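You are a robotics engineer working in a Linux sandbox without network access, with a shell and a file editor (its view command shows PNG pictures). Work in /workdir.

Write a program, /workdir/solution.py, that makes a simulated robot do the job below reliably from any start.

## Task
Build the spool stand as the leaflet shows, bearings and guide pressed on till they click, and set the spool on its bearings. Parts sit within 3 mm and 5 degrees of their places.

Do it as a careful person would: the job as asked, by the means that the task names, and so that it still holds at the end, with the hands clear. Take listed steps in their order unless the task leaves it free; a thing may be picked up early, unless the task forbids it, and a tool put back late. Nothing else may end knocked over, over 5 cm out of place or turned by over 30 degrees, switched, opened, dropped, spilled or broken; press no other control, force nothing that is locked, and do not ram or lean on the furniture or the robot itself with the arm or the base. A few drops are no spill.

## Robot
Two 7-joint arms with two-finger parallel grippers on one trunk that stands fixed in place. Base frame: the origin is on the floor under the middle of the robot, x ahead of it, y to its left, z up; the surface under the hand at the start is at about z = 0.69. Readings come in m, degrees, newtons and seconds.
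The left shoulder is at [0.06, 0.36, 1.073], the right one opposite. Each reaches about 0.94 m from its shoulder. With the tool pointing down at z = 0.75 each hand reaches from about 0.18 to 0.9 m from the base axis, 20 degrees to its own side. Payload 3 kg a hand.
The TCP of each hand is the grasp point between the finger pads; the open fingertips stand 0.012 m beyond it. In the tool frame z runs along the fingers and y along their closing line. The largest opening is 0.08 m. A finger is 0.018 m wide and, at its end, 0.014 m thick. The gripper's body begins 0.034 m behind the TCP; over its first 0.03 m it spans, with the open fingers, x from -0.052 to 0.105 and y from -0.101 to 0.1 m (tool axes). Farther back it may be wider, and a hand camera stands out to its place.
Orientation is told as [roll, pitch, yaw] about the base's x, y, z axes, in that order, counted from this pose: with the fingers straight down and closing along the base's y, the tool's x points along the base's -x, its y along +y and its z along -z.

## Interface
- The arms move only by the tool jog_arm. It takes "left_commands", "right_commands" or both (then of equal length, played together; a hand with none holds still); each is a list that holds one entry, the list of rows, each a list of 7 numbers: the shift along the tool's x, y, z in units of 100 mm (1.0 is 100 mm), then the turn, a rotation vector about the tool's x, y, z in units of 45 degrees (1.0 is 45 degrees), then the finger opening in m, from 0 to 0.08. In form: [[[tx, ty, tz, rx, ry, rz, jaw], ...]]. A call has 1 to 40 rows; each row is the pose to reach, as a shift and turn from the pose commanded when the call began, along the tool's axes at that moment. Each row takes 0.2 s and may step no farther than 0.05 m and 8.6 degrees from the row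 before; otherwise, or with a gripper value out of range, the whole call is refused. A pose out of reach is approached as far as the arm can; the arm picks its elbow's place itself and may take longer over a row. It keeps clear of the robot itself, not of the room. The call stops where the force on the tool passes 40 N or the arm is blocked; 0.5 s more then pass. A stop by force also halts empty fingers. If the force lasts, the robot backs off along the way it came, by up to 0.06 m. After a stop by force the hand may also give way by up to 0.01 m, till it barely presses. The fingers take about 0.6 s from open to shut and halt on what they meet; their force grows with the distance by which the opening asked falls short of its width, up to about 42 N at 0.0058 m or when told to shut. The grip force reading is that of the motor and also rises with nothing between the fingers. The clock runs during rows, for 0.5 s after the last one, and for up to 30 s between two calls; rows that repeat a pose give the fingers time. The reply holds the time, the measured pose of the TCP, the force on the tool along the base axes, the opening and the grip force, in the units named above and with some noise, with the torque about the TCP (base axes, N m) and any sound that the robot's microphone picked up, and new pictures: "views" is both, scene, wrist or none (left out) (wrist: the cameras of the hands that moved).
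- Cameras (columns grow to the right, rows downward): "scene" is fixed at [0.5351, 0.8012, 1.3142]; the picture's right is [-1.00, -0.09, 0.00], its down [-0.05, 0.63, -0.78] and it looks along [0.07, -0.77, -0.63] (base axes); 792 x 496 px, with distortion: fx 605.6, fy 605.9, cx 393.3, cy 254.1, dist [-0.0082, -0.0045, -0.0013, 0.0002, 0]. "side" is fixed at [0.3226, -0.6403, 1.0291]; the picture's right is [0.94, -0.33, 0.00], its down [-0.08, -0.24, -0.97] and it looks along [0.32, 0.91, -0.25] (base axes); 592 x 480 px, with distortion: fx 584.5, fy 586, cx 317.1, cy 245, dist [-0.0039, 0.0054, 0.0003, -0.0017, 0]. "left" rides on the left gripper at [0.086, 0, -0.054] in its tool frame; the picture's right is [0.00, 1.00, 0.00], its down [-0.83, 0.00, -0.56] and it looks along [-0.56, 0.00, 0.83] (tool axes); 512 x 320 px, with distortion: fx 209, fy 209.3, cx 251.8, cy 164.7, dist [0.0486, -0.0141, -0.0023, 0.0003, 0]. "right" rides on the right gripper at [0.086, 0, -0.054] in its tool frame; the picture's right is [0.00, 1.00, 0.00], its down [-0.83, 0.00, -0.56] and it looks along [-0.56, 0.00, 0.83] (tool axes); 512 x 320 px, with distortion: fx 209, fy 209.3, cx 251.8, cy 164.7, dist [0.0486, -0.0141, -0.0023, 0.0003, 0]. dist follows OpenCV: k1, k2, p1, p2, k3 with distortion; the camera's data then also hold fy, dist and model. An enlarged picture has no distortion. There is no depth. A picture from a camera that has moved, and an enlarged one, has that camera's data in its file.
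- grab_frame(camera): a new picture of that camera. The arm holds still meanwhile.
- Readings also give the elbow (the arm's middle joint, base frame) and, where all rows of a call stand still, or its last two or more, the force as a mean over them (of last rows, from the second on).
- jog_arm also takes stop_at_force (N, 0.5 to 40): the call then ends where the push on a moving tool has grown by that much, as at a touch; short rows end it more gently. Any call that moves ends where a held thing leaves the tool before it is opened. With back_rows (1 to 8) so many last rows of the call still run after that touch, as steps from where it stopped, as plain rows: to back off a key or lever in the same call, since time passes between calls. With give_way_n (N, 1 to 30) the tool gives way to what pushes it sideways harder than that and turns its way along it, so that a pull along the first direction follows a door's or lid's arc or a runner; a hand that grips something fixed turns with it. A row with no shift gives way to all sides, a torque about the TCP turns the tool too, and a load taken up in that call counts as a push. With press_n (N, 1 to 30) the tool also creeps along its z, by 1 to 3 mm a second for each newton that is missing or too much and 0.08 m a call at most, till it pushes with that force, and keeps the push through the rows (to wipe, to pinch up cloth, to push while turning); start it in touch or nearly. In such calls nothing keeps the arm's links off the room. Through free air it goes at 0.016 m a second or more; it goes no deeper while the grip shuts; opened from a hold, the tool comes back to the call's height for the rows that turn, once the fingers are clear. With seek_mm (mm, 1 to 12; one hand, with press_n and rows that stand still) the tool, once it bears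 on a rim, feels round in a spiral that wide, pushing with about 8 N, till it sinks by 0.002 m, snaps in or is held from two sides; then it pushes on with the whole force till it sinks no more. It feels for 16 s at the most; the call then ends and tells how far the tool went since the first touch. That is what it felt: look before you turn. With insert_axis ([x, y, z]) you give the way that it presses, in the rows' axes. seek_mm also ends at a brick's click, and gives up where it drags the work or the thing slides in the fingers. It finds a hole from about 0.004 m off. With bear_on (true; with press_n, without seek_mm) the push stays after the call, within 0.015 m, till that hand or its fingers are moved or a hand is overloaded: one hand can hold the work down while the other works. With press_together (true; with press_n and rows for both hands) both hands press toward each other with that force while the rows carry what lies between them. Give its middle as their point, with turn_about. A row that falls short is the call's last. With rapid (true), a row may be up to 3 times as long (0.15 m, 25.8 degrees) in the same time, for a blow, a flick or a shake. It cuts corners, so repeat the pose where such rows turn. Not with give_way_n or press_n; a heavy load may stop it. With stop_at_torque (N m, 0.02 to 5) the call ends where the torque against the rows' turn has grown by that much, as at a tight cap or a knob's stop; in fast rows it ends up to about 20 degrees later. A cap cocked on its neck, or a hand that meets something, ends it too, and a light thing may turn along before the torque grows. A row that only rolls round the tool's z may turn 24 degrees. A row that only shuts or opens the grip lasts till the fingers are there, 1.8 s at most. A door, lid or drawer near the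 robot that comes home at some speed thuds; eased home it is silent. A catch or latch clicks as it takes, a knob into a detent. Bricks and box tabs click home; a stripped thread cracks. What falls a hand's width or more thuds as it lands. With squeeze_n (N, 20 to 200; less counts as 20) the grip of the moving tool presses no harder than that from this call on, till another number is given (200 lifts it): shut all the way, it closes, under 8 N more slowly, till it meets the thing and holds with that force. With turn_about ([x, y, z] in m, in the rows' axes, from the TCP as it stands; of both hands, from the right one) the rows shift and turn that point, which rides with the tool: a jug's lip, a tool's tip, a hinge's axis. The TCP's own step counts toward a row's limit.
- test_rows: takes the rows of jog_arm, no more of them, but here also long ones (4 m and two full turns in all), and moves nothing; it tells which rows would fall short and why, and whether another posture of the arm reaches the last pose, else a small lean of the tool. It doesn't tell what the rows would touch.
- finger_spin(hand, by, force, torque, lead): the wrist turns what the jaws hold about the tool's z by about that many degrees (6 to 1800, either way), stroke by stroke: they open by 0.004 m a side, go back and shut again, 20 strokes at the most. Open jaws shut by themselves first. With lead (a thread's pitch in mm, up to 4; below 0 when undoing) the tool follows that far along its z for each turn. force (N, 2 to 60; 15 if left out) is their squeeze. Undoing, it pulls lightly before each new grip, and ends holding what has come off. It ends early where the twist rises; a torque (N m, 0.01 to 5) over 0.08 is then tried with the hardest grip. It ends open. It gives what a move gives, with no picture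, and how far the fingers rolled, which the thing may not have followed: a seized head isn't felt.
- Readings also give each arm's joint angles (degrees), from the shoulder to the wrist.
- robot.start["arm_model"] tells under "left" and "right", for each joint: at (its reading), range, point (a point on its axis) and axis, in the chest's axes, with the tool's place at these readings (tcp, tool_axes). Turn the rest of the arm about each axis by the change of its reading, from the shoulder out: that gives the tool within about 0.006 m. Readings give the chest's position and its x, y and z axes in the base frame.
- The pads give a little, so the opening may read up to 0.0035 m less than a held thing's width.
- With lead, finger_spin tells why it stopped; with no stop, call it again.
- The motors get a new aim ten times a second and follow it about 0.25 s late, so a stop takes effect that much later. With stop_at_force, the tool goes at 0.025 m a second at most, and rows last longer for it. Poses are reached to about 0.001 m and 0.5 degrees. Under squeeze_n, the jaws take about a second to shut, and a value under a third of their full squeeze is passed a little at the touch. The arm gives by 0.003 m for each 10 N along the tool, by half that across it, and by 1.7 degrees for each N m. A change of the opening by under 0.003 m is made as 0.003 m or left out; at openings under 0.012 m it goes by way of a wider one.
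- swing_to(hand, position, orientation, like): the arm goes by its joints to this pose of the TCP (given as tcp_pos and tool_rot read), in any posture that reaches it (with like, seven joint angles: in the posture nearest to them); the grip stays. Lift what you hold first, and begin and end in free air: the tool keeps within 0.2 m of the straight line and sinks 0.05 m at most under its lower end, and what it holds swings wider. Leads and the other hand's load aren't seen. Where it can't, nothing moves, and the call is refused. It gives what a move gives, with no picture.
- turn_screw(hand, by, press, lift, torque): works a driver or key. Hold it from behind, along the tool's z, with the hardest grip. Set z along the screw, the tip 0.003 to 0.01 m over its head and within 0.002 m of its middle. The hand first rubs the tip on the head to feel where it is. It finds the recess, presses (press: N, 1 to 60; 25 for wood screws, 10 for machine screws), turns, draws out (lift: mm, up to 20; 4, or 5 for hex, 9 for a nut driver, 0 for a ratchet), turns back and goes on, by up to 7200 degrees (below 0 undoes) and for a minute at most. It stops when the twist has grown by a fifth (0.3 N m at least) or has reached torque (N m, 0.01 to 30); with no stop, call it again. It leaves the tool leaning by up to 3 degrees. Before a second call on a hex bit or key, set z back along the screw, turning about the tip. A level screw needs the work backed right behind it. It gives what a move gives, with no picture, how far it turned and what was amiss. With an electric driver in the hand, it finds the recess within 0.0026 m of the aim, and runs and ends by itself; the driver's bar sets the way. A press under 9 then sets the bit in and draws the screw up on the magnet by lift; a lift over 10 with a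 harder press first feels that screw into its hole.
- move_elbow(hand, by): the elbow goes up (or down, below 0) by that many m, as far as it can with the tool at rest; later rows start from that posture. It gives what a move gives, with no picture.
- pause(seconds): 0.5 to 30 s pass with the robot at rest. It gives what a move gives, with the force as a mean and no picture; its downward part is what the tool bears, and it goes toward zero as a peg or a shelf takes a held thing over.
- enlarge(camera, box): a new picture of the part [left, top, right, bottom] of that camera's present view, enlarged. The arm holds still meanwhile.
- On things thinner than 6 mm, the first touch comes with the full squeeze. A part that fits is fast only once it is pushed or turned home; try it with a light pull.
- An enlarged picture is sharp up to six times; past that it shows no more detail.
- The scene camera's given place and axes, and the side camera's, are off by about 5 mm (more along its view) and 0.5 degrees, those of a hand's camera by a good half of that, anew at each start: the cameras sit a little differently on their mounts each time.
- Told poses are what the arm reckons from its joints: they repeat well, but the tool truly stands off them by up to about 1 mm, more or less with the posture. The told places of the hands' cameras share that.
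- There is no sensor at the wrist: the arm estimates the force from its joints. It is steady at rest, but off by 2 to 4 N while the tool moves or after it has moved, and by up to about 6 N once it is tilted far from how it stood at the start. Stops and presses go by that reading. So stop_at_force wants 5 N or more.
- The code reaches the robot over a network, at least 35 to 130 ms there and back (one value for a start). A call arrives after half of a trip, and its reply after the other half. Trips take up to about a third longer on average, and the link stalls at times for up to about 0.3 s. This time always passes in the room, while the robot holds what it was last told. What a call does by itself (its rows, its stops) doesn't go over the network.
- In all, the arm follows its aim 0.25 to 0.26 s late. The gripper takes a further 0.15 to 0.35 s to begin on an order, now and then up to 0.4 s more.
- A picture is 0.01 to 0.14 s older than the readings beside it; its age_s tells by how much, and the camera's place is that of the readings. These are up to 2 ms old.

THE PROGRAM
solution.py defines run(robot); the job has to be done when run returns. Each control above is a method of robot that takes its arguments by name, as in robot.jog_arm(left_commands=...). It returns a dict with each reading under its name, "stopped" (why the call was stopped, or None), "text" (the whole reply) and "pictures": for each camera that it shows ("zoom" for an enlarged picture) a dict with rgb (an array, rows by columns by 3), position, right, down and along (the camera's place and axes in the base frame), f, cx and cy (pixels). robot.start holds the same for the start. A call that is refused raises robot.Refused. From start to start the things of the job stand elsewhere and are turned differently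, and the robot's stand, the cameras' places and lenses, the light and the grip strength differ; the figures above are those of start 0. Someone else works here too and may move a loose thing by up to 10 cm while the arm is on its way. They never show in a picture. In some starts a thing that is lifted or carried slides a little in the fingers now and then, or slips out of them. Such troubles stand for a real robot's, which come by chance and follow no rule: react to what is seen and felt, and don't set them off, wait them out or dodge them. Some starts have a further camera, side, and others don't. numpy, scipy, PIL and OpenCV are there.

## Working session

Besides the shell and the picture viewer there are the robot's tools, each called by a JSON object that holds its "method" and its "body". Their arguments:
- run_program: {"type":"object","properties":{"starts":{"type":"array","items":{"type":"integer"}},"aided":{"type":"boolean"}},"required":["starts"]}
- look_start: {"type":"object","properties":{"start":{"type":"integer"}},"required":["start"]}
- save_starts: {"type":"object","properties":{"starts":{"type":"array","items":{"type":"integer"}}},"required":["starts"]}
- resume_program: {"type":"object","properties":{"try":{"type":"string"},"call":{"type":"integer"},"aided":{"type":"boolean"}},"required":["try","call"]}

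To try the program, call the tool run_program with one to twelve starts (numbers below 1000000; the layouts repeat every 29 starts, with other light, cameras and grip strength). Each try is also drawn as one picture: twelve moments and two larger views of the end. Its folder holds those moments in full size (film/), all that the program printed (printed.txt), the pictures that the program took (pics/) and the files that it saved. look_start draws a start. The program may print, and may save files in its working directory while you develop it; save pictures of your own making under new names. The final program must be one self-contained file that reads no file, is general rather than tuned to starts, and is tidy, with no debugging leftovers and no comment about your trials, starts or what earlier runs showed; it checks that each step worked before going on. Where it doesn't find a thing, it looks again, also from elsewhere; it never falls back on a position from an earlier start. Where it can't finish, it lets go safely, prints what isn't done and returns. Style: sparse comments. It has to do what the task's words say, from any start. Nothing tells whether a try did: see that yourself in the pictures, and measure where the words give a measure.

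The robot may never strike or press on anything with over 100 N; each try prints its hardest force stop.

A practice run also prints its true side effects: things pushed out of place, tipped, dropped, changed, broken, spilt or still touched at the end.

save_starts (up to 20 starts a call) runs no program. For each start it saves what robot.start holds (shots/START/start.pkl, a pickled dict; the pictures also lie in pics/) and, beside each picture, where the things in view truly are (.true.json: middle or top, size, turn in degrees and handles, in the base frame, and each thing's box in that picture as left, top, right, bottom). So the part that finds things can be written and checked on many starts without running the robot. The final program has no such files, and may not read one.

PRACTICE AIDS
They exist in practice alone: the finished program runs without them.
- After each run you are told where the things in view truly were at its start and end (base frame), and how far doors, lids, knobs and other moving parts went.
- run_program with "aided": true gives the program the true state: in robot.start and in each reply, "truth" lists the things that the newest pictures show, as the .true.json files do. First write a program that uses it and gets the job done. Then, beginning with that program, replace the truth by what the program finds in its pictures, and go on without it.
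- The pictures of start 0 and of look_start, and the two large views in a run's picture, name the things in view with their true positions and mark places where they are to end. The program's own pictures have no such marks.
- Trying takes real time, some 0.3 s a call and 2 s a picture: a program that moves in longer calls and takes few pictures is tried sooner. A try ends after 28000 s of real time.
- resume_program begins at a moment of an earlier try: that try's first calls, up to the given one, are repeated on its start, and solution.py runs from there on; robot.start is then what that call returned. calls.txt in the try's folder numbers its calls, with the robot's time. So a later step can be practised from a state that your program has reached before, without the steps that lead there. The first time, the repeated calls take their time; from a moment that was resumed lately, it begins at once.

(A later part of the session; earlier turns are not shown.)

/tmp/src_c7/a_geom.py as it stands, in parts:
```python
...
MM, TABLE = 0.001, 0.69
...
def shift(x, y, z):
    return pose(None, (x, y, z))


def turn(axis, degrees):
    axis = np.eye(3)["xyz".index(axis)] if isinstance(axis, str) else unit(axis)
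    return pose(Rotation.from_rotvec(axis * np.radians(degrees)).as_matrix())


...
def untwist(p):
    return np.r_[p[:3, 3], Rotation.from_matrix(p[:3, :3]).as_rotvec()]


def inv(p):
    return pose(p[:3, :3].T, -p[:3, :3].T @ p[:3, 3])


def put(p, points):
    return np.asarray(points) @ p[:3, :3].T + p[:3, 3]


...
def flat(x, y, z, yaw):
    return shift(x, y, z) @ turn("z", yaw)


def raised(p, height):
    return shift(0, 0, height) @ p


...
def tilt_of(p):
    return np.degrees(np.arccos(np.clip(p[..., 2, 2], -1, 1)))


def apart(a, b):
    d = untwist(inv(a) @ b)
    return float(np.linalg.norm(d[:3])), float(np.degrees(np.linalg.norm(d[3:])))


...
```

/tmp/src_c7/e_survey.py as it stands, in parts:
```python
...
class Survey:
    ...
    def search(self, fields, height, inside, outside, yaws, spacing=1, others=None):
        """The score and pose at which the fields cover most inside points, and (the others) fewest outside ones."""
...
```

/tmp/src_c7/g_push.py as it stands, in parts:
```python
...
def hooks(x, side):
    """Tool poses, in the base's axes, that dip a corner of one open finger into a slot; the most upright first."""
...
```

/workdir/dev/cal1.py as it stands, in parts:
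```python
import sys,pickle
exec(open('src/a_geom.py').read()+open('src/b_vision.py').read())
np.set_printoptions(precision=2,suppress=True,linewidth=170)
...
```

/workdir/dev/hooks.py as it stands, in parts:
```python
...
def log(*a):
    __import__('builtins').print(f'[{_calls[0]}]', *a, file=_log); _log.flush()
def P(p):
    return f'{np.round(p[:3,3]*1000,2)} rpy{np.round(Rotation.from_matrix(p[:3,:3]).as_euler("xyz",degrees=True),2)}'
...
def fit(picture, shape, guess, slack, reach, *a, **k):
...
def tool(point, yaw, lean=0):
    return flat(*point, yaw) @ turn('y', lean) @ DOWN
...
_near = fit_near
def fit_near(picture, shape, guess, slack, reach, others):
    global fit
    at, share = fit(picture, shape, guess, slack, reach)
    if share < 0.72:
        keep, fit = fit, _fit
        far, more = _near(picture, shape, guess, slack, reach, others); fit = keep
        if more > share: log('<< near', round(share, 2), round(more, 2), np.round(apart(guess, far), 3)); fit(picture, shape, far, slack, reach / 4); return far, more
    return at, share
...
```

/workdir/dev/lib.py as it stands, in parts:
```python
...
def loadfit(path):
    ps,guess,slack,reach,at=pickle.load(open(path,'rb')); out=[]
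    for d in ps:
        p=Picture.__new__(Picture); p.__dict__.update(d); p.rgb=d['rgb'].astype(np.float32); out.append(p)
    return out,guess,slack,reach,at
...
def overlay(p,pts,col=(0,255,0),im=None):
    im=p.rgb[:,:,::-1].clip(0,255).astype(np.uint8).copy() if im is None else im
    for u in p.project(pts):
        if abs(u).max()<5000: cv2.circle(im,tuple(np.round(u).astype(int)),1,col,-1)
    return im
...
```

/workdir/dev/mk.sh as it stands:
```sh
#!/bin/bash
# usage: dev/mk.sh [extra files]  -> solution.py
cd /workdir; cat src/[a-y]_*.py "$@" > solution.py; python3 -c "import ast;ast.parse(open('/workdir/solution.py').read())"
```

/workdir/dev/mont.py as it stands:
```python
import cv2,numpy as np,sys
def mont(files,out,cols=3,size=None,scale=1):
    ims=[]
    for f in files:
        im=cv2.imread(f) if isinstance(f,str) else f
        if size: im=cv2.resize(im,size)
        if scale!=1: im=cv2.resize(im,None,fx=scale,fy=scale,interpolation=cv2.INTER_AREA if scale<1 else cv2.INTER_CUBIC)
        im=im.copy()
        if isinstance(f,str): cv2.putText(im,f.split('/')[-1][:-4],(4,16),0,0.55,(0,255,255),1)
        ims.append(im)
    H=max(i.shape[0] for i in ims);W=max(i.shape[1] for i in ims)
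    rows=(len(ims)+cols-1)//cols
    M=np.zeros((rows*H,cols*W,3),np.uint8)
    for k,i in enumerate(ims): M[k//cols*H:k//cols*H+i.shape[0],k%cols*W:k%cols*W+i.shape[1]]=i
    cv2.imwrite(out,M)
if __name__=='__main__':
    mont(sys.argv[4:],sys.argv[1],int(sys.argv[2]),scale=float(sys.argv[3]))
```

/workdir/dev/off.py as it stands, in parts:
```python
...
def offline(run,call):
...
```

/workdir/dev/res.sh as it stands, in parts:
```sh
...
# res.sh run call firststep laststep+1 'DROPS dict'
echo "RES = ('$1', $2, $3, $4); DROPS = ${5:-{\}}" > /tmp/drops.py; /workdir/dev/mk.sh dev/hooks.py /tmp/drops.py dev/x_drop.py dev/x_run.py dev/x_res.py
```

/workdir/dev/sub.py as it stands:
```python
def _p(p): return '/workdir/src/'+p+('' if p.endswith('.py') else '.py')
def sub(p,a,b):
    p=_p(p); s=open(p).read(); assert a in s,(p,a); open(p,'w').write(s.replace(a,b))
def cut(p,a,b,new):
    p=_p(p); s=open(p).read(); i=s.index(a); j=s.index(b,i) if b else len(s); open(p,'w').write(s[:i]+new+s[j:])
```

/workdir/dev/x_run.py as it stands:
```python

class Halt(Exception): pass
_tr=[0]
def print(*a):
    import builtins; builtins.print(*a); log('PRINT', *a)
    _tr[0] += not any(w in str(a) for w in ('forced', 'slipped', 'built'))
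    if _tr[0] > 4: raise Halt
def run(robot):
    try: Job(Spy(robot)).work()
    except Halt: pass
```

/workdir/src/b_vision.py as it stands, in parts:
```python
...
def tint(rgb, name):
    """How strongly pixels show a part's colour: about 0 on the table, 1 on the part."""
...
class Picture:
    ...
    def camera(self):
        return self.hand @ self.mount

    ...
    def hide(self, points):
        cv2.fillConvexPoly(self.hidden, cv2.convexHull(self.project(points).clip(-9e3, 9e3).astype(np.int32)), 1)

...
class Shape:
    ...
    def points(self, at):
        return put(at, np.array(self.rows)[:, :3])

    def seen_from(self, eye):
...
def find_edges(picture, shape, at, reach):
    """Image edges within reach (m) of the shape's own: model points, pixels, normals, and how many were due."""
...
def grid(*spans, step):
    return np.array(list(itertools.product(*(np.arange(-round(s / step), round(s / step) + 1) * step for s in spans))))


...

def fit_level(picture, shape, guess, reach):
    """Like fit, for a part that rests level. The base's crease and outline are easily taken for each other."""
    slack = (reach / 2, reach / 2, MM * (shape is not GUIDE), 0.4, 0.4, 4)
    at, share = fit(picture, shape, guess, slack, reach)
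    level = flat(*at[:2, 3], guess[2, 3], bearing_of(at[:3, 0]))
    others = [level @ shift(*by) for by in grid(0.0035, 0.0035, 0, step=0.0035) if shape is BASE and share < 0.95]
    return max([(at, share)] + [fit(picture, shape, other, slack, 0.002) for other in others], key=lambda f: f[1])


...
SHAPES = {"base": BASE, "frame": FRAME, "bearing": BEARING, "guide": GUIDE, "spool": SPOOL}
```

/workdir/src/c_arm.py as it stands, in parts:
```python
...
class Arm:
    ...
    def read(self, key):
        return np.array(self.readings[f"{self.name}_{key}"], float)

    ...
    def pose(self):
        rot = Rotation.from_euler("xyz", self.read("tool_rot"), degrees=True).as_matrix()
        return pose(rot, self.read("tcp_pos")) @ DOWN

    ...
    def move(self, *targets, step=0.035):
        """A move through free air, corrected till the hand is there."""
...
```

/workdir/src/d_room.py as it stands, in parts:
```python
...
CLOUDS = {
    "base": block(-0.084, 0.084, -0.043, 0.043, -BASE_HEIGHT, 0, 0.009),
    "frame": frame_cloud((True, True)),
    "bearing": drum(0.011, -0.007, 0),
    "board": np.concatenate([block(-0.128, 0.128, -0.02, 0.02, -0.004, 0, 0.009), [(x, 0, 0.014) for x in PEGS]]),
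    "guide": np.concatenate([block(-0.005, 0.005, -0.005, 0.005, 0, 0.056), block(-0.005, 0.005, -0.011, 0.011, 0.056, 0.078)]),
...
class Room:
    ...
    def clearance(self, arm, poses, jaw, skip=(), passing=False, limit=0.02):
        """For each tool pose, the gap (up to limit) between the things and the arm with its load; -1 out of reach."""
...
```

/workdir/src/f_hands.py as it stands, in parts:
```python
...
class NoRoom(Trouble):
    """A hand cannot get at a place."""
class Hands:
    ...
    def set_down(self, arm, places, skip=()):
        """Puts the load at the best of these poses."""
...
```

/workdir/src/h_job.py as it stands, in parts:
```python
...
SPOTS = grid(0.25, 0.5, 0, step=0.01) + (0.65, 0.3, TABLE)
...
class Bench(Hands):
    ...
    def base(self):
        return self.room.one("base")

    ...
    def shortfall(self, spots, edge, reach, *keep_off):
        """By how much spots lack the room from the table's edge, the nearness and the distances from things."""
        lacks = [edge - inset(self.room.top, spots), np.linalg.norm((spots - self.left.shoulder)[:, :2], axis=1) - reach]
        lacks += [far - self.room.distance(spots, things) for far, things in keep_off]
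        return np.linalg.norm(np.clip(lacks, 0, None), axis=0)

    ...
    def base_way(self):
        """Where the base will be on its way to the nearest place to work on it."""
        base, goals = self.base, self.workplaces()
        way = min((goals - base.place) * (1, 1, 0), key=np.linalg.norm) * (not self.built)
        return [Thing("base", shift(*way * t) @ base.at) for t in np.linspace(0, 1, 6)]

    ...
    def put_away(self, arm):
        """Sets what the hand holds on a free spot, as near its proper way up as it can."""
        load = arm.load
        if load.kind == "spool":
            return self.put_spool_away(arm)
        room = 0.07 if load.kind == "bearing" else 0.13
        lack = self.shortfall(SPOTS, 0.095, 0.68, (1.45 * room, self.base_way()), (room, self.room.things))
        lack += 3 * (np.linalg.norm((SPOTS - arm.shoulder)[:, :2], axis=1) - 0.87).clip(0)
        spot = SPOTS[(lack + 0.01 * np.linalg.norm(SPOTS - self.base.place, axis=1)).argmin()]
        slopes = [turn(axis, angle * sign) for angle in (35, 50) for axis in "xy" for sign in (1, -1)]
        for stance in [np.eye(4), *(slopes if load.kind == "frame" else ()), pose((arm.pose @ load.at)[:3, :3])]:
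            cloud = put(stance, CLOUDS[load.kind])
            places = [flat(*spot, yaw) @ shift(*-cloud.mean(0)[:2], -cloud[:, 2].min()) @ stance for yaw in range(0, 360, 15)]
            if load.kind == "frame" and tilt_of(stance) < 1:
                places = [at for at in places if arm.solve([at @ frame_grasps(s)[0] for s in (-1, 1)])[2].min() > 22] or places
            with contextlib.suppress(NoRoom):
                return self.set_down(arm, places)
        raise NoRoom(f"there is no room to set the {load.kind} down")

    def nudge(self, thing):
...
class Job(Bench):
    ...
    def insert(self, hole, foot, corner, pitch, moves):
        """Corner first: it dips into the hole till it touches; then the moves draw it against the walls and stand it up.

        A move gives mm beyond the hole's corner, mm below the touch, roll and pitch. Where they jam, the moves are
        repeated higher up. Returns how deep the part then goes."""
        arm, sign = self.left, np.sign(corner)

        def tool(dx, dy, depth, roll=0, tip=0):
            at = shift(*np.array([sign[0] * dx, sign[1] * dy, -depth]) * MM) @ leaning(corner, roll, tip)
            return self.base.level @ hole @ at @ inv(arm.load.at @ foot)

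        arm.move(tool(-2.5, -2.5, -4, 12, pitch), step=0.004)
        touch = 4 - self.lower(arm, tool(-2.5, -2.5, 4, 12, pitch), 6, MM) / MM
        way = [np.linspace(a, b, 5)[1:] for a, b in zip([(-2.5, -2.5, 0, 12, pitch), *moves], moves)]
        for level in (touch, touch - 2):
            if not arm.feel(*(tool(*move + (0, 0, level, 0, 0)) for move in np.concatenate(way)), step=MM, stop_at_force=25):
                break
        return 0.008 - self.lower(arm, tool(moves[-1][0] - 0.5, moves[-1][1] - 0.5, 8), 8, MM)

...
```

View /tmp/m.png

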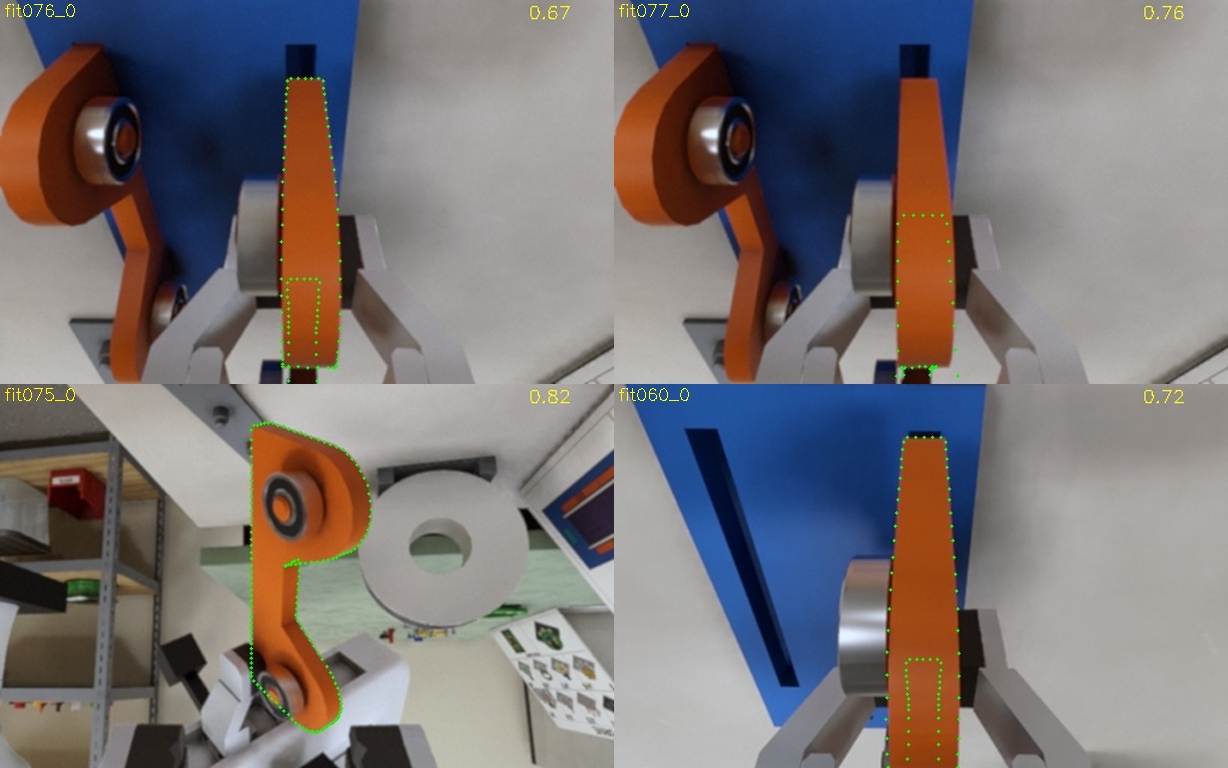

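```bash
cd /workdir/dev; cat off.py; cat > t_near.py <<'E'
from lib import *
def met(p,shape,at): return len(find_edges(p,shape,at,0.4*MM)[0])
for run,n,kind in (('052_start48',76,'frame'),('051_start49',44,'frame'),('051_start46',58,'frame'),('050_start43',46,'frame'),('048_start43',147,'guide'),('048_start43',158,'guide'),('048_start43',180,'guide'),('046_start25',124,'frame'),('039_start17',189,'guide'),('039_start18',231,'guide'),('048_start42',103,'guide'),('051_start47',83,'guide')):
    (p,),guess,slack,reach,at=loadfit(f'/workdir/runs/{run}/fit{n:03d}.pkl'); shape=SHAPES[kind]; rel=inv(p.hand)@guess
    at,share=fit(p,shape,guess,slack,0.007)
    fits=[fit(p,shape,p.hand@shift(*by)@turn('y',a)@rel,slack,0.007) for by in grid(0.016,0,0.016,step=0.008) for a in (-15,0,15)]
    far,more=max(fits,key=lambda f:f[1]); f2,m2=max(fits,key=lambda f:f[1]*met(p,shape,f[0]))
    print(run,n,kind,f'near {share:.2f}/{met(p,shape,at)}  far {more:.2f}/{met(p,shape,far)}',np.round(np.array(apart(at,far))*(1000,1)),f' prod {m2:.2f}/{met(p,shape,f2)}',np.round(np.array(apart(at,f2))*(1000,1)))
E
python3 t_near.py
```

```text
from lib import *
class Fake:
    class Refused(Exception): pass
    def __init__(s,n,st):
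        s.start={**pickle.load(open(f'/workdir/shots/{n%29 if not os.path.exists(f"/workdir/shots/{n}") else n}/start.pkl','rb')),**st['readings']}
def offline(run,call):
    st=pickle.load(open(f'/workdir/runs/{run}/state{call:03d}.pkl','rb'))
    def und(d):
        if d: t=Thing(*d[:3]); t.height=d[3]; return t
    j=Job(Fake(int(run.split('start')[1]),st)); j.room.top=st['top']; j.fitted=st['fitted']; j.room.things=[und(t) for t in st['things']]; j.built.update({k:und(t) for k,t in st['built'].items()})
    for b in j.room.all('base'): b.parts=j.built.values()
    for a,d in zip(j.arms,st['arms']): a.__dict__.update(d,load=und(d['load']))
    return j
052_start48 76 frame near 0.67/47  far 0.79/23 [12. 21.]  prod 0.76/42 [2. 2.]
051_start49 44 frame near 0.64/75  far 0.78/87 [19.  7.]  prod 0.78/87 [19.  7.]
051_start46 58 frame near 0.59/72  far 0.74/68 [11.  8.]  prod 0.71/92 [19.  9.]
050_start43 46 frame near 0.53/54  far 0.72/51 [11. 16.]  prod 0.72/51 [11. 16.]
048_start43 147 guide near 0.60/46  far 0.84/86 [22.  1.]  prod 0.84/86 [22.  1.]
048_start43 158 guide near 0.64/53  far 0.85/85 [19.  1.]  prod 0.85/85 [19.  1.]
048_start43 180 guide near 0.68/57  far 0.85/86 [16.  1.]  prod 0.85/87 [16.  1.]
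046_start25 124 frame near 0.68/45  far 0.83/44 [2. 2.]  prod 0.83/44 [2. 2.]
039_start17 189 guide near 0.74/60  far 0.84/69 [6. 7.]  prod 0.83/71 [8. 8.]
039_start18 231 guide near 0.74/61  far 0.85/70 [4. 4.]  prod 0.85/70 [4. 4.]
048_start42 103 guide near 0.75/35  far 0.85/57 [9. 5.]  prod 0.85/59 [11.  5.]
051_start47 83 guide near 0.74/59  far 0.82/69 [7. 8.]  prod 0.81/72 [9. 9.]
```

```bash
cd /workdir; for r in runs/03[2-9]* runs/04* runs/05*; do [ -f $r/log.txt ] && grep -A1 'see_load' $r/log.txt | grep -E 'fit.* (orange|teal|purple)' | python3 -c "
import sys,re,numpy as np
for l in sys.stdin:
    m=re.search(r'moved \[(.*?)\] \[(.*?)\]',l); a=np.array(m[1].split(),float); b=np.array(m[2].split(),float)
    if np.linalg.norm(a)>4.5 or np.linalg.norm(b)>4: print('$r'[5:],re.sub(' +',' ',l.strip())[:140])
"; done
```

```text
032_start10 [694] fit241 orange share 0.95 [689.01 235.68 834.41] rpy[-174.83 45.12 81.05] moved [-0.34 0.33 -0.36] [ 4.01 0.01 -0.35]
032_start10 [827] fit271 teal share 0.86 [780.4 203.07 717.78] rpy[ 1.17 -0.13 -162.48] moved [-0.94 3.35 -4.23] [ 1.03 0.08 -0.44]
032_start11 [485] fit207 orange share 0.84 [708.52 228.18 829.74] rpy[ 0.15 45.61 80.33] moved [ 0.35 0.3 -5.75] [0.29 0.49 0.17]
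039_start18 [781] fit231 teal share 0.85 [643.08 207.81 718.72] rpy[-4.98 0.89 27.61] moved [-0.23 -2.12 -3.16] [-5.14 0.54 0.08]
042_start22 [258] fit111 orange share 0.62 [696.43 219.1 835.33] rpy[ 90.24 -45.24 -99.81] moved [-4.23 2.19 -0.49] [0.88 0.07 0.15]
046_start19 [276] fit79 purple share 0.63 [789.74 386.74 813.15] rpy[ -0.11 25.05 -72.27] moved [-0.3 -0.22 0.27] [-0.09 -5.1 -0.08]
046_start27 [262] fit89 teal share 0.83 [751.66 148.44 715.94] rpy[ 2.17 -0.12 -78.36] moved [ 0.02 -1.42 -6.36] [ 2.29 -0.24 0.08]
048_start43 [376] fit147 teal share 0.60 [681.39 92.22 726.93] rpy[ 2.07 -4.81 -130.84] moved [4.58 2.25 3.1 ] [ 1.9 -4.61 0.41]
048_start43 [386] fit158 teal share 0.64 [689.26 114.19 725.64] rpy[ 2.28 5.06 -131.13] moved [-4.85 -1.64 3.46] [ 2.3 5.24 -0.44]
050_start43 [133] fit46 orange share 0.52 [708.11 229.34 830.8 ] rpy[-2.63 49.22 79.69] moved [ 0.71 -0.03 -4.41] [-1.8 4.07 -0.14]
051_start46 [144] fit60 orange share 0.72 [686.46 187.53 722.99] rpy[ 89.49 4.45 -36.54] moved [-10.13 1.76 0.3 ] [-0.55 -0.12 -4.27]
052_start49 [549] fit161 teal share 0.76 [694.57 224.8 717.07] rpy[ 0.96 -0.26 33.81] moved [ 0.32 -1.62 -5.02] [ 0.84 -0.25 0. ]
```

```bash
cd /workdir/dev; ls ../runs/052_start48/state* | tail -4; cat > t_pa.py <<'E'
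from off import *
j=offline('052_start48',262 if os.path.exists('/workdir/runs/052_start48/state262.pkl') else 258); arm=j.left; load=arm.load
print(P(load.at))
room=0.13
lack = j.shortfall(SPOTS, 0.095, 0.68, (1.45 * room, j.base_way()), (room, j.room.things))
spot = SPOTS[(lack + 0.01 * np.linalg.norm(SPOTS - j.base.place, axis=1)).argmin()]; print(spot)
slopes = [turn(axis, angle * sign) for angle in (35, 50) for axis in "xy" for sign in (1, -1)]
for stance in [np.eye(4), *slopes, pose((arm.pose @ load.at)[:3, :3])]:
    cloud = put(stance, CLOUDS[load.kind])
    places = [flat(*spot, yaw) @ shift(*-cloud.mean(0)[:2], -cloud[:, 2].min()) @ stance for yaw in range(0, 360, 15)]
    tools=[raised(at@inv(load.at),0.008) for at in places]
    print(round(tilt_of(tools[0])),round(tools[0][2,3]*1000),np.round(j.room.clearance(arm,tools,0.024)*1000).astype(int))
E
python3 t_pa.py
```

```text
../runs/052_start48/state258.pkl
../runs/052_start48/state262.pkl
../runs/052_start48/state266.pkl
../runs/052_start48/state270.pkl
[-18.67   0.17   6.7 ] rpy[-89.71 -19.64 179.92]
[0.67 0.61 0.69]
90 702 [    0     0     0     0     0     0 -1000     0     0     0     0     0     0 -1000 -1000 -1000 -1000 -1000 -1000 -1000 -1000 -1000 -1000 -1000]
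122 701 [    0     0     0     0     0     0 -1000     0     0     0     0     0     0     0 -1000 -1000 -1000 -1000 -1000 -1000 -1000 -1000     0     0]
57 730 [-1000     0     0     0     0 -1000 -1000     0     0     0     0 -1000 -1000 -1000 -1000 -1000 -1000 -1000 -1000 -1000 -1000 -1000 -1000 -1000]
101 747 [  -36   -36   -36   -36   -36   -36 -1000 -1000   -36   -36   -36   -36   -36   -36 -1000 -1000 -1000 -1000 -1000 -1000 -1000 -1000 -1000   -36]
79 724 [    0     0     0     0     0     0 -1000 -1000     0     0     0     0     0 -1000 -1000 -1000 -1000 -1000 -1000 -1000 -1000 -1000 -1000 -1000]
136 701 [    0     0     0     0     0 -1000 -1000     0     0     0     0     0     0     0 -1000 -1000 -1000 -1000 -1000 -1000 -1000     0     0     0]
44 739 [-1000     0     0     0     0 -1000 -1000     0     0     0 -1000 -1000 -1000 -1000 -1000 -1000 -1000 -1000 -1000 -1000 -1000 -1000 -1000 -1000]
105 762 [   -6    -6    -6    -6    -6    -6 -1000 -1000    -6    -6    -6    -6    -6    -6 -1000 -1000 -1000 -1000 -1000 -1000 -1000 -1000 -1000    -6]
75 731 [-1000   -76   -76   -76   -76   -76 -1000 -1000   -76   -76   -76   -76   -76 -1000 -1000 -1000 -1000 -1000 -1000 -1000 -1000 -1000 -1000 -1000]
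153 702 [    0     0     0     0     0     0     0     0     0 -1000 -1000 -1000 -1000 -1000     0     0     0     0     0     0     0     0     0     0]
```

```bash
cd /workdir/dev; cat > t_near.py <<'E'
from lib import *
ims=[]
for run,n,kind in (('048_start43',147,'guide'),('039_start17',189,'guide'),('048_start42',103,'guide'),('051_start47',83,'guide')):
    (p,),guess,slack,reach,at=loadfit(f'/workdir/runs/{run}/fit{n:03d}.pkl'); shape=SHAPES[kind]; rel=inv(p.hand)@guess
    at,share=fit(p,shape,guess,slack,0.007)
    fits=[fit(p,shape,p.hand@shift(*by)@rel,slack,0.007) for by in grid(0.016,0,0.016,step=0.008)]
    far,more=max(fits,key=lambda f:f[1])
    print(run,n,f'near {share:.2f} far {more:.2f}',np.round(np.array(apart(at,far))*(1000,1)),untwist(inv(guess)@at)*([1000]*3+[57.3]*3),untwist(inv(guess)@far)*([1000]*3+[57.3]*3))
    im=overlay(p,put(at,shape.seen_from(put(inv(at),p.camera[:3,3]))[0]),(0,0,255)); im=overlay(p,put(far,shape.seen_from(put(inv(far),p.camera[:3,3]))[0]),(0,255,255),im)
    cv2.imwrite(f'/tmp/g{len(ims)}.png',im); ims.append(f'/tmp/g{len(ims)}.png')
os.system('python3 mont.py /tmp/m.png 2 1.3 '+' '.join(ims))
E
python3 t_near.py; cd ..; for r in 039_start17:189 048_start42:103 051_start47:83; do grep -A14 "fit${r#*:} teal" runs/${r%:*}/log.txt | grep -E '<< lower|<< insert' | tr '\n' ' '; echo; done
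```

```text
048_start43 147 near 0.60 far 0.84 [22.  1.] [ 4.58  2.26  3.1   1.89 -4.62  0.41] [  6.43   1.87 -18.55   1.24  -4.71   0.65]
039_start17 189 near 0.74 far 0.82 [6. 6.] [ 0.71  2.05 -2.96 -1.84  0.22  0.03] [ 0.81  5.8  -7.95  4.46  0.03 -0.09]
048_start42 103 near 0.75 far 0.85 [9. 5.] [-0.4   0.38 -2.6  -0.03  0.44  0.14] [ -0.15  -1.17 -11.11  -4.84  -0.62   0.07]
051_start47 83 near 0.74 far 0.81 [5. 6.] [-0.37  1.51 -1.7  -0.69  0.22 -0.32] [-0.35  4.83 -6.07  4.82  0.11 -0.06]
[635] << lower 9.26 [638] << lower 2.2 [640] << lower 0.9 
[256] << lower 9.49 
[317] << lower 11.1 [320] << lower 1.84 
```

View /tmp/m.png

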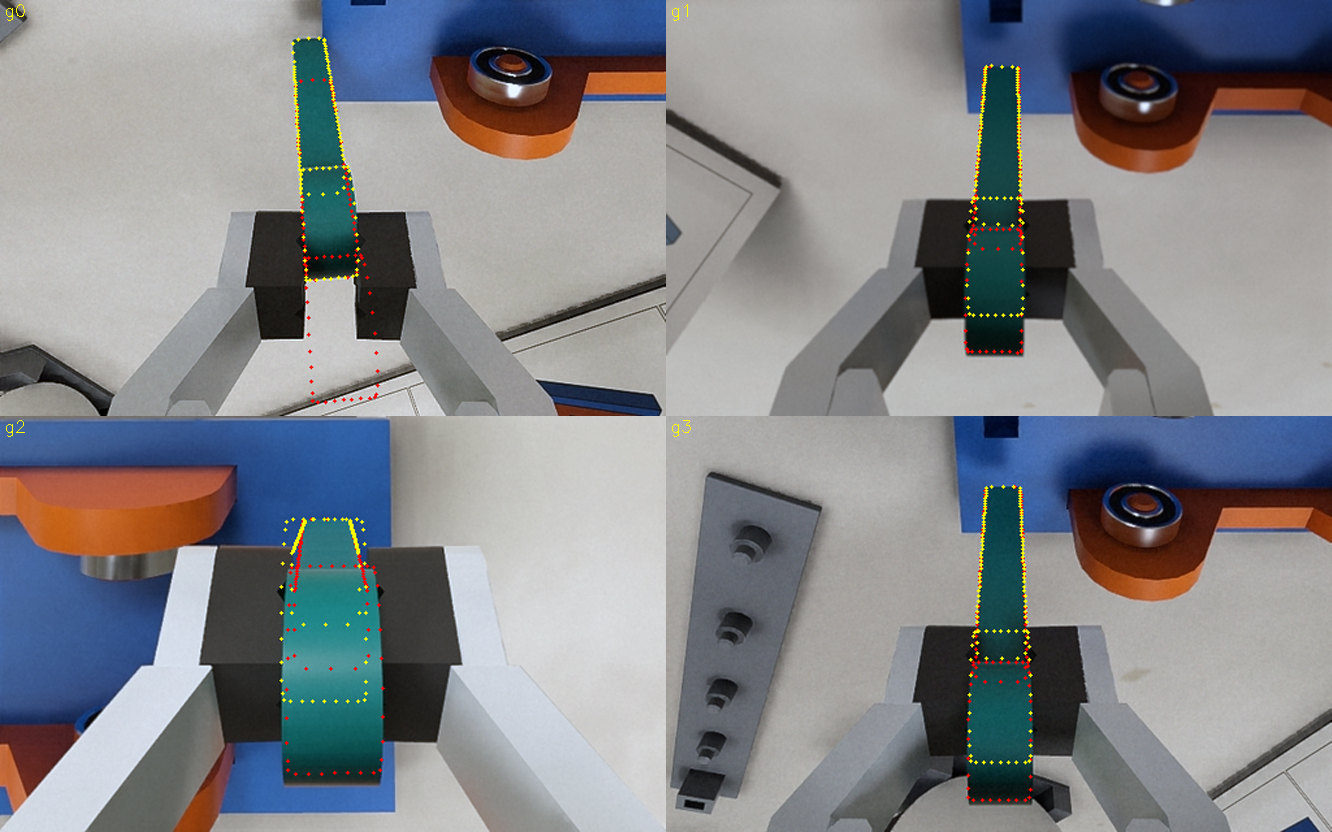

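```bash
cd /workdir/dev; cat > e1.py <<'E'
from sub import *
cut('b_vision','def fit_near(','def fit_level(','''def covered(picture, shape, at):
    """How many pixels of the part's colour lie within its hull."""
    probe = copy.copy(picture)
    probe.hidden = 0 * picture.hidden
    probe.hide(shape.points(at))
    return (tint(picture.rgb[probe.hidden > 0], shape.colour) > 0.5).sum()


def fit_near(picture, shape, guess, slack, reach, others):
    """Like fit; where few edges agree, it tries the other guesses too."""
    at, share = fit(picture, shape, guess, slack, reach)
    fits = [fit(picture, shape, other, slack, reach) for other in others if share < 0.72]
    least = 0.98 * covered(picture, shape, at)
    fits = [(far, more) for far, more in fits if more > max(share + 0.12, 0.55) and covered(picture, shape, far) > least]
    return max([(at, share), *fits], key=lambda f: f[1])


''')
sub('h_job','''        raise NoRoom(f"there is no room to set the {load.kind} down")
''','''        self.set_down(arm, [raised(at, 0.02) for at in places])
''')
sub('h_job','''        arm.move(tool(-2.5, -2.5, -4, 12, pitch), step=0.004)
''','''        arm.move(tool(-2.5, -2.5, -12, 12, pitch), step=0.004)
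''')
E
python3 e1.py; cat > t_near.py <<'E'
from lib import *
for run,n,kind in (('052_start48',76,'frame'),('051_start49',44,'frame'),('051_start46',58,'frame'),('050_start43',46,'frame'),('048_start43',147,'guide'),('048_start43',158,'guide'),('048_start43',180,'guide'),('046_start25',124,'frame'),('039_start17',189,'guide'),('039_start18',231,'guide'),('048_start42',103,'guide'),('051_start47',83,'guide')):
    (p,),guess,slack,reach,at=loadfit(f'/workdir/runs/{run}/fit{n:03d}.pkl'); shape=SHAPES[kind]; rel=inv(p.hand)@guess
    at,share=fit(p,shape,guess,slack,0.007)
    slid=[p.hand@shift(*by)@turn('y',a)@rel for by in grid(0.016,0,0.016,step=0.008) for a in (-15,0,15)]
    far,more=max((fit(p,shape,o,slack,0.007) for o in slid),key=lambda f:f[1]); f2,m2=fit_near(p,shape,guess,slack,0.007,slid)
    print(run,n,kind,f'near {share:.2f}/{covered(p,shape,at)}  far {more:.2f}/{covered(p,shape,far)}',np.round(np.array(apart(at,far))*(1000,1)),f' new {m2:.2f}/{covered(p,shape,f2)}',np.round(np.array(apart(at,f2))*(1000,1)))
E
python3 t_near.py
```

```text
052_start48 76 frame near 0.67/10891  far 0.79/6313 [12. 21.]  new 0.67/10891 [0. 0.]
051_start49 44 frame near 0.64/4904  far 0.78/4337 [19.  7.]  new 0.64/4904 [0. 0.]
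051_start46 58 frame near 0.59/5766  far 0.74/5705 [11.  8.]  new 0.74/5705 [11.  8.]
050_start43 46 frame near 0.53/30098  far 0.72/30716 [11. 16.]  new 0.72/30716 [11. 16.]
048_start43 147 guide near 0.60/5241  far 0.84/6000 [22.  1.]  new 0.84/6000 [22.  1.]
048_start43 158 guide near 0.64/5826  far 0.85/6503 [19.  1.]  new 0.85/6503 [19.  1.]
048_start43 180 guide near 0.68/5791  far 0.85/6274 [16.  1.]  new 0.85/6274 [16.  1.]
046_start25 124 frame near 0.68/11353  far 0.83/11219 [2. 2.]  new 0.83/11219 [2. 2.]
039_start17 189 guide near 0.74/7726  far 0.84/6504 [6. 7.]  new 0.74/7726 [0. 0.]
039_start18 231 guide near 0.74/8138  far 0.85/7376 [4. 4.]  new 0.74/8138 [0. 0.]
048_start42 103 guide near 0.75/12999  far 0.85/8099 [9. 5.]  new 0.75/12999 [0. 0.]
051_start47 83 guide near 0.74/9350  far 0.82/7508 [7. 8.]  new 0.74/9350 [0. 0.]
```

```bash
cd /workdir; grep -n '_near\|^def fit_near' dev/hooks.py; python3 - <<'E'
s=open('dev/hooks.py').read()
s=s.replace("if more > share: log('<< near'","if more > share + 0.01: log('<< near'")
open('dev/hooks.py','w').write(s)
E
dev/mk.sh dev/hooks.py dev/x_run.py
```

```text
58:_near = fit_near
59:def fit_near(picture, shape, guess, slack, reach, others):
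64:        far, more = _near(picture, shape, guess, slack, reach, others); fit = keep
```

{"method": "run_program", "body": {"starts": [48,50,51,52,53,54,55,56], "aided": true}}

```text
start 48: the program ran to its end; ended at 692 s after 300 calls; force stops 0; side effects: none; picture: runs/053_start48/film.png
truly, at the start (base frame, m): stand base middle [0.818, 0.196, 0.698], turned 108.0 degrees; side frame middle [0.618, 0.299, 0.699], turned -107.0 degrees; side frame middle [0.707, 0.276, 0.699], turned 87.0 degrees; sample spool middle [0.819, -0.039, 0.766], turned 4.0 degrees; ball bearing middle [0.635, 0.161, 0.705], turned -74.0 degrees; ball bearing middle [0.65, 0.11, 0.705], turned -74.0 degrees; ball bearing middle [0.665, 0.059, 0.705], turned -74.0 degrees; ball bearing middle [0.679, 0.008, 0.705], turned -74.0 degrees; filament guide middle [0.694, -0.043, 0.733], turned -74.0 degrees; peg board middle [0.665, 0.059, 0.699], turned -74.0 degrees; spool cradle middle [0.819, -0.039, 0.698], turned 4.0 degrees
truly, at the end (base frame, m): stand base middle [0.667, 0.325, 0.698], turned 107.0 degrees; side frame middle [0.648, 0.306, 0.721], turned 107.0 degrees; side frame middle [0.693, 0.32, 0.721], turned -73.0 degrees; sample spool middle [0.671, 0.313, 0.793], turned -73.0 degrees; ball bearing middle [0.664, 0.267, 0.724], turned 106.0 degrees; ball bearing middle [0.639, 0.348, 0.724], turned 106.0 degrees; ball bearing middle [0.677, 0.359, 0.724], turned 105.0 degrees; ball bearing middle [0.702, 0.279, 0.724], turned 105.0 degrees; filament guide middle [0.646, 0.392, 0.735], turned -73.0 degrees
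The stand is built and carries the spool.

start 50: the program ran to its end; ended at 1052 s after 462 calls; force stops 1, the hardest at 40 N; side effects: none; picture: runs/053_start50/film.png
truly, at the start (base frame, m): stand base middle [0.725, 0.087, 0.698], turned -73.0 degrees; side frame middle [0.501, 0.276, 0.699], turned -94.0 degrees; side frame middle [0.639, 0.319, 0.699], turned 87.0 degrees; sample spool middle [0.711, -0.074, 0.766], turned -12.0 degrees; ball bearing middle [0.592, 0.048, 0.705], turned -110.0 degrees; ball bearing middle [0.574, -0.002, 0.705], turned -110.0 degrees; ball bearing middle [0.556, -0.052, 0.705], turned -110.0 degrees; ball bearing middle [0.538, -0.101, 0.705], turned -110.0 degrees; filament guide middle [0.52, -0.151, 0.733], turned -110.0 degrees; peg board middle [0.556, -0.052, 0.699], turned -110.0 degrees; spool cradle middle [0.711, -0.074, 0.698], turned -12.0 degrees
truly, at the end (base frame, m): stand base middle [0.626, 0.204, 0.698], turned -75.0 degrees; side frame middle [0.6, 0.21, 0.721], turned 104.0 degrees; side frame middle [0.646, 0.222, 0.721], turned -76.0 degrees; sample spool middle [0.624, 0.216, 0.793], turned -76.0 degrees; ball bearing middle [0.614, 0.17, 0.724], turned 104.0 degrees; ball bearing middle [0.593, 0.251, 0.724], turned 104.0 degrees; ball bearing middle [0.632, 0.261, 0.724], turned 104.0 degrees; ball bearing middle [0.653, 0.18, 0.724], turned 104.0 degrees; filament guide middle [0.643, 0.136, 0.735], turned -76.0 degrees; roller middle [0.765, -0.539, 0.749], turned -90.0 degrees
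truly, parts that move: spare teaching panel stop button slides from 0 (shut) to 5 (open) mm: 0 at the start, 0 to 0 on the way, 0 at the end
the first frame: the frame slipped out of the left hand
the spool: the spool does not sit as it should in the left hand
the spool: the spool does not go between the frames
The stand is built and carries the spool.

start 51: the program ran to its end; ended at 861 s after 349 calls; force stops 0; side effects: none; picture: runs/053_start51/film.png
truly, at the start (base frame, m): stand base middle [0.791, 0.024, 0.698], turned 108.0 degrees; side frame middle [0.719, 0.351, 0.699], turned -83.0 degrees; side frame middle [0.819, 0.211, 0.699], turned -16.0 degrees; sample spool middle [0.861, -0.14, 0.766], turned -1.0 degrees; ball bearing middle [0.658, 0.03, 0.705], turned -93.0 degrees; ball bearing middle [0.656, -0.023, 0.705], turned -93.0 degrees; ball bearing middle [0.653, -0.076, 0.705], turned -93.0 degrees; ball bearing middle [0.651, -0.129, 0.705], turned -93.0 degrees; filament guide middle [0.648, -0.182, 0.733], turned -93.0 degrees; peg board middle [0.653, -0.076, 0.699], turned -93.0 degrees; spool cradle middle [0.861, -0.14, 0.698], turned -1.0 degrees
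truly, at the end (base frame, m): stand base middle [0.726, 0.183, 0.698], turned 113.0 degrees; side frame middle [0.709, 0.163, 0.721], turned 113.0 degrees; side frame middle [0.753, 0.182, 0.721], turned -67.0 degrees; sample spool middle [0.732, 0.173, 0.793], turned 113.0 degrees; ball bearing middle [0.729, 0.126, 0.724], turned 113.0 degrees; ball bearing middle [0.696, 0.203, 0.724], turned 113.0 degrees; ball bearing middle [0.733, 0.219, 0.724], turned -67.0 degrees; ball bearing middle [0.765, 0.141, 0.724], turned -67.0 degrees; filament guide middle [0.699, 0.248, 0.735], turned -66.0 degrees
The stand is built and carries the spool.

start 52: the program ran to its end; ended at 681 s after 296 calls; force stops 0; side effects: none; picture: runs/053_start52/film.png
truly, at the start (base frame, m): stand base middle [0.759, 0.142, 0.698], turned 161.0 degrees; side frame middle [0.605, 0.353, 0.699], turned 95.0 degrees; side frame middle [0.759, 0.288, 0.699], turned -146.0 degrees; sample spool middle [0.716, -0.013, 0.766], turned -26.0 degrees; ball bearing middle [0.564, 0.165, 0.705], turned -89.0 degrees; ball bearing middle [0.565, 0.112, 0.705], turned -89.0 degrees; ball bearing middle [0.565, 0.059, 0.705], turned -89.0 degrees; ball bearing middle [0.566, 0.006, 0.705], turned -89.0 degrees; filament guide middle [0.567, -0.047, 0.733], turned -89.0 degrees; spool cradle middle [0.716, -0.013, 0.698], turned -26.0 degrees; peg board middle [0.565, 0.059, 0.699], turned -89.0 degrees
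truly, at the end (base frame, m): stand base middle [0.715, 0.257, 0.698], turned 155.0 degrees; side frame middle [0.716, 0.23, 0.721], turned 155.0 degrees; side frame middle [0.735, 0.273, 0.721], turned -25.0 degrees; sample spool middle [0.725, 0.251, 0.793], turned -25.0 degrees; ball bearing middle [0.755, 0.216, 0.724], turned -25.0 degrees; ball bearing middle [0.679, 0.251, 0.724], turned -25.0 degrees; ball bearing middle [0.696, 0.287, 0.724], turned -168.0 degrees; ball bearing middle [0.772, 0.252, 0.724], turned -25.0 degrees; filament guide middle [0.651, 0.286, 0.735], turned -24.0 degrees
The stand is built and carries the spool.

start 53: the program ran to its end; ended at 1072 s after 450 calls; force stops 0; side effects: none; picture: runs/053_start53/film.png
truly, at the start (base frame, m): stand base middle [0.814, 0.097, 0.698], turned -104.0 degrees; side frame middle [0.648, 0.334, 0.699], turned 66.0 degrees; side frame middle [0.778, 0.296, 0.699], turned 94.0 degrees; sample spool middle [0.795, -0.087, 0.766], turned 1.0 degrees; ball bearing middle [0.606, 0.173, 0.705], turned -91.0 degrees; ball bearing middle [0.605, 0.12, 0.705], turned -91.0 degrees; ball bearing middle [0.604, 0.067, 0.705], turned -91.0 degrees; ball bearing middle [0.603, 0.014, 0.705], turned -91.0 degrees; filament guide middle [0.601, -0.039, 0.733], turned -91.0 degrees; spool cradle middle [0.795, -0.087, 0.698], turned 1.0 degrees; peg board middle [0.604, 0.067, 0.699], turned -91.0 degrees; roller middle [0.865, -0.489, 0.749], turned -90.0 degrees
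truly, at the end (base frame, m): stand base middle [0.688, 0.317, 0.698], turned -100.0 degrees; side frame middle [0.713, 0.324, 0.721], turned -100.0 degrees; side frame middle [0.667, 0.332, 0.721], turned 80.0 degrees; sample spool middle [0.69, 0.328, 0.793], turned 80.0 degrees; ball bearing middle [0.717, 0.366, 0.724], turned 80.0 degrees; ball bearing middle [0.702, 0.283, 0.724], turned 80.0 degrees; ball bearing middle [0.663, 0.29, 0.724], turned -100.0 degrees; ball bearing middle [0.678, 0.373, 0.724], turned -100.0 degrees; filament guide middle [0.675, 0.248, 0.735], turned -99.0 degrees
the first frame: the bearing slipped out of the left hand
the first frame: the bearing slipped out of the left hand
The stand is built and carries the spool.

start 54: the program ran to its end; ended at 687 s after 297 calls; force stops 0; side effects: none; picture: runs/053_start54/film.png
truly, at the start (base frame, m): stand base middle [0.782, 0.087, 0.698], turned 108.0 degrees; side frame middle [0.595, 0.349, 0.699], turned -70.0 degrees; side frame middle [0.645, 0.085, 0.699], turned -90.0 degrees; sample spool middle [0.762, -0.17, 0.766], turned 0.0 degrees; ball bearing middle [0.546, 0.029, 0.705], turned -91.0 degrees; ball bearing middle [0.546, -0.024, 0.705], turned -91.0 degrees; ball bearing middle [0.545, -0.077, 0.705], turned -91.0 degrees; ball bearing middle [0.544, -0.13, 0.705], turned -91.0 degrees; filament guide middle [0.544, -0.183, 0.733], turned -91.0 degrees; spool cradle middle [0.762, -0.17, 0.698], turned 0.0 degrees; peg board middle [0.545, -0.077, 0.699], turned -91.0 degrees
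truly, at the end (base frame, m): stand base middle [0.713, 0.116, 0.698], turned 114.0 degrees; side frame middle [0.696, 0.096, 0.721], turned 114.0 degrees; side frame middle [0.739, 0.115, 0.721], turned -66.0 degrees; sample spool middle [0.718, 0.105, 0.793], turned -66.0 degrees; ball bearing middle [0.717, 0.059, 0.724], turned 114.0 degrees; ball bearing middle [0.683, 0.135, 0.724], turned 114.0 degrees; ball bearing middle [0.719, 0.152, 0.724], turned -84.0 degrees; ball bearing middle [0.753, 0.075, 0.724], turned 115.0 degrees; filament guide middle [0.684, 0.18, 0.735], turned -65.0 degrees
The stand is built and carries the spool.

start 55: the program ran to its end; ended at 1167 s after 502 calls; force stops 0; side effects: none; picture: runs/053_start55/film.png
truly, at the start (base frame, m): stand base middle [0.804, 0.015, 0.698], turned -100.0 degrees; side frame middle [0.681, 0.136, 0.699], turned -117.0 degrees; side frame middle [0.767, 0.308, 0.699], turned 102.0 degrees; sample spool middle [0.819, -0.15, 0.766], turned 18.0 degrees; ball bearing middle [0.674, 0.02, 0.705], turned -86.0 degrees; ball bearing middle [0.677, -0.033, 0.705], turned -86.0 degrees; ball bearing middle [0.68, -0.086, 0.705], turned -86.0 degrees; ball bearing middle [0.684, -0.139, 0.705], turned -86.0 degrees; filament guide middle [0.687, -0.192, 0.733], turned -86.0 degrees; peg board middle [0.68, -0.086, 0.699], turned -86.0 degrees; spool cradle middle [0.819, -0.15, 0.698], turned 18.0 degrees
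truly, at the end (base frame, m): stand base middle [0.737, 0.303, 0.698], turned -106.0 degrees; side frame middle [0.718, 0.321, 0.721], turned 74.0 degrees; side frame middle [0.763, 0.309, 0.721], turned -106.0 degrees; sample spool middle [0.741, 0.315, 0.793], turned -107.0 degrees; ball bearing middle [0.77, 0.351, 0.724], turned 74.0 degrees; ball bearing middle [0.748, 0.27, 0.724], turned 74.0 degrees; ball bearing middle [0.711, 0.28, 0.724], turned -81.0 degrees; ball bearing middle [0.733, 0.361, 0.724], turned 69.0 degrees; filament guide middle [0.718, 0.236, 0.735], turned 75.0 degrees
the first frame: the frame is not where it was
the first frame: the frame slipped out of the left hand
the second frame: the bearing slipped out of the left hand
The stand is built and carries the spool.

start 56: the program ran to its end; ended at 771 s after 331 calls; force stops 0; side effects: none; picture: runs/053_start56/film.png
truly, at the start (base frame, m): stand base middle [0.79, 0.11, 0.698], turned -79.0 degrees; side frame middle [0.684, 0.156, 0.699], turned -91.0 degrees; side frame middle [0.706, 0.312, 0.699], turned -8.0 degrees; sample spool middle [0.84, -0.177, 0.766], turned 25.0 degrees; ball bearing middle [0.682, 0.016, 0.705], turned -93.0 degrees; ball bearing middle [0.678, -0.037, 0.705], turned -93.0 degrees; ball bearing middle [0.675, -0.09, 0.705], turned -93.0 degrees; ball bearing middle [0.672, -0.143, 0.705], turned -93.0 degrees; filament guide middle [0.669, -0.196, 0.733], turned -93.0 degrees; peg board middle [0.675, -0.09, 0.699], turned -93.0 degrees; spool cradle middle [0.84, -0.177, 0.698], turned 25.0 degrees
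truly, at the end (base frame, m): stand base middle [0.729, 0.198, 0.698], turned -81.0 degrees; side frame middle [0.703, 0.207, 0.721], turned 99.0 degrees; side frame middle [0.749, 0.214, 0.721], turned -81.0 degrees; sample spool middle [0.704, -0.045, 0.722], turned 29.0 degrees; ball bearing middle [0.738, 0.254, 0.724], turned -74.0 degrees; ball bearing middle [0.751, 0.172, 0.724], turned -74.0 degrees; ball bearing middle [0.714, 0.166, 0.724], turned 99.0 degrees; ball bearing middle [0.7, 0.249, 0.724], turned 99.0 degrees; filament guide middle [0.74, 0.129, 0.735], turned -82.0 degrees; peg board middle [0.634, -0.054, 0.699], turned -98.0 degrees
the spool: the spool slipped out of the right hand
the spool: no spool is in sight
the spool: no spool is in sight
the spool: no spool is in sight
the spool: no spool is in sight
the spool: no spool is in sight
```

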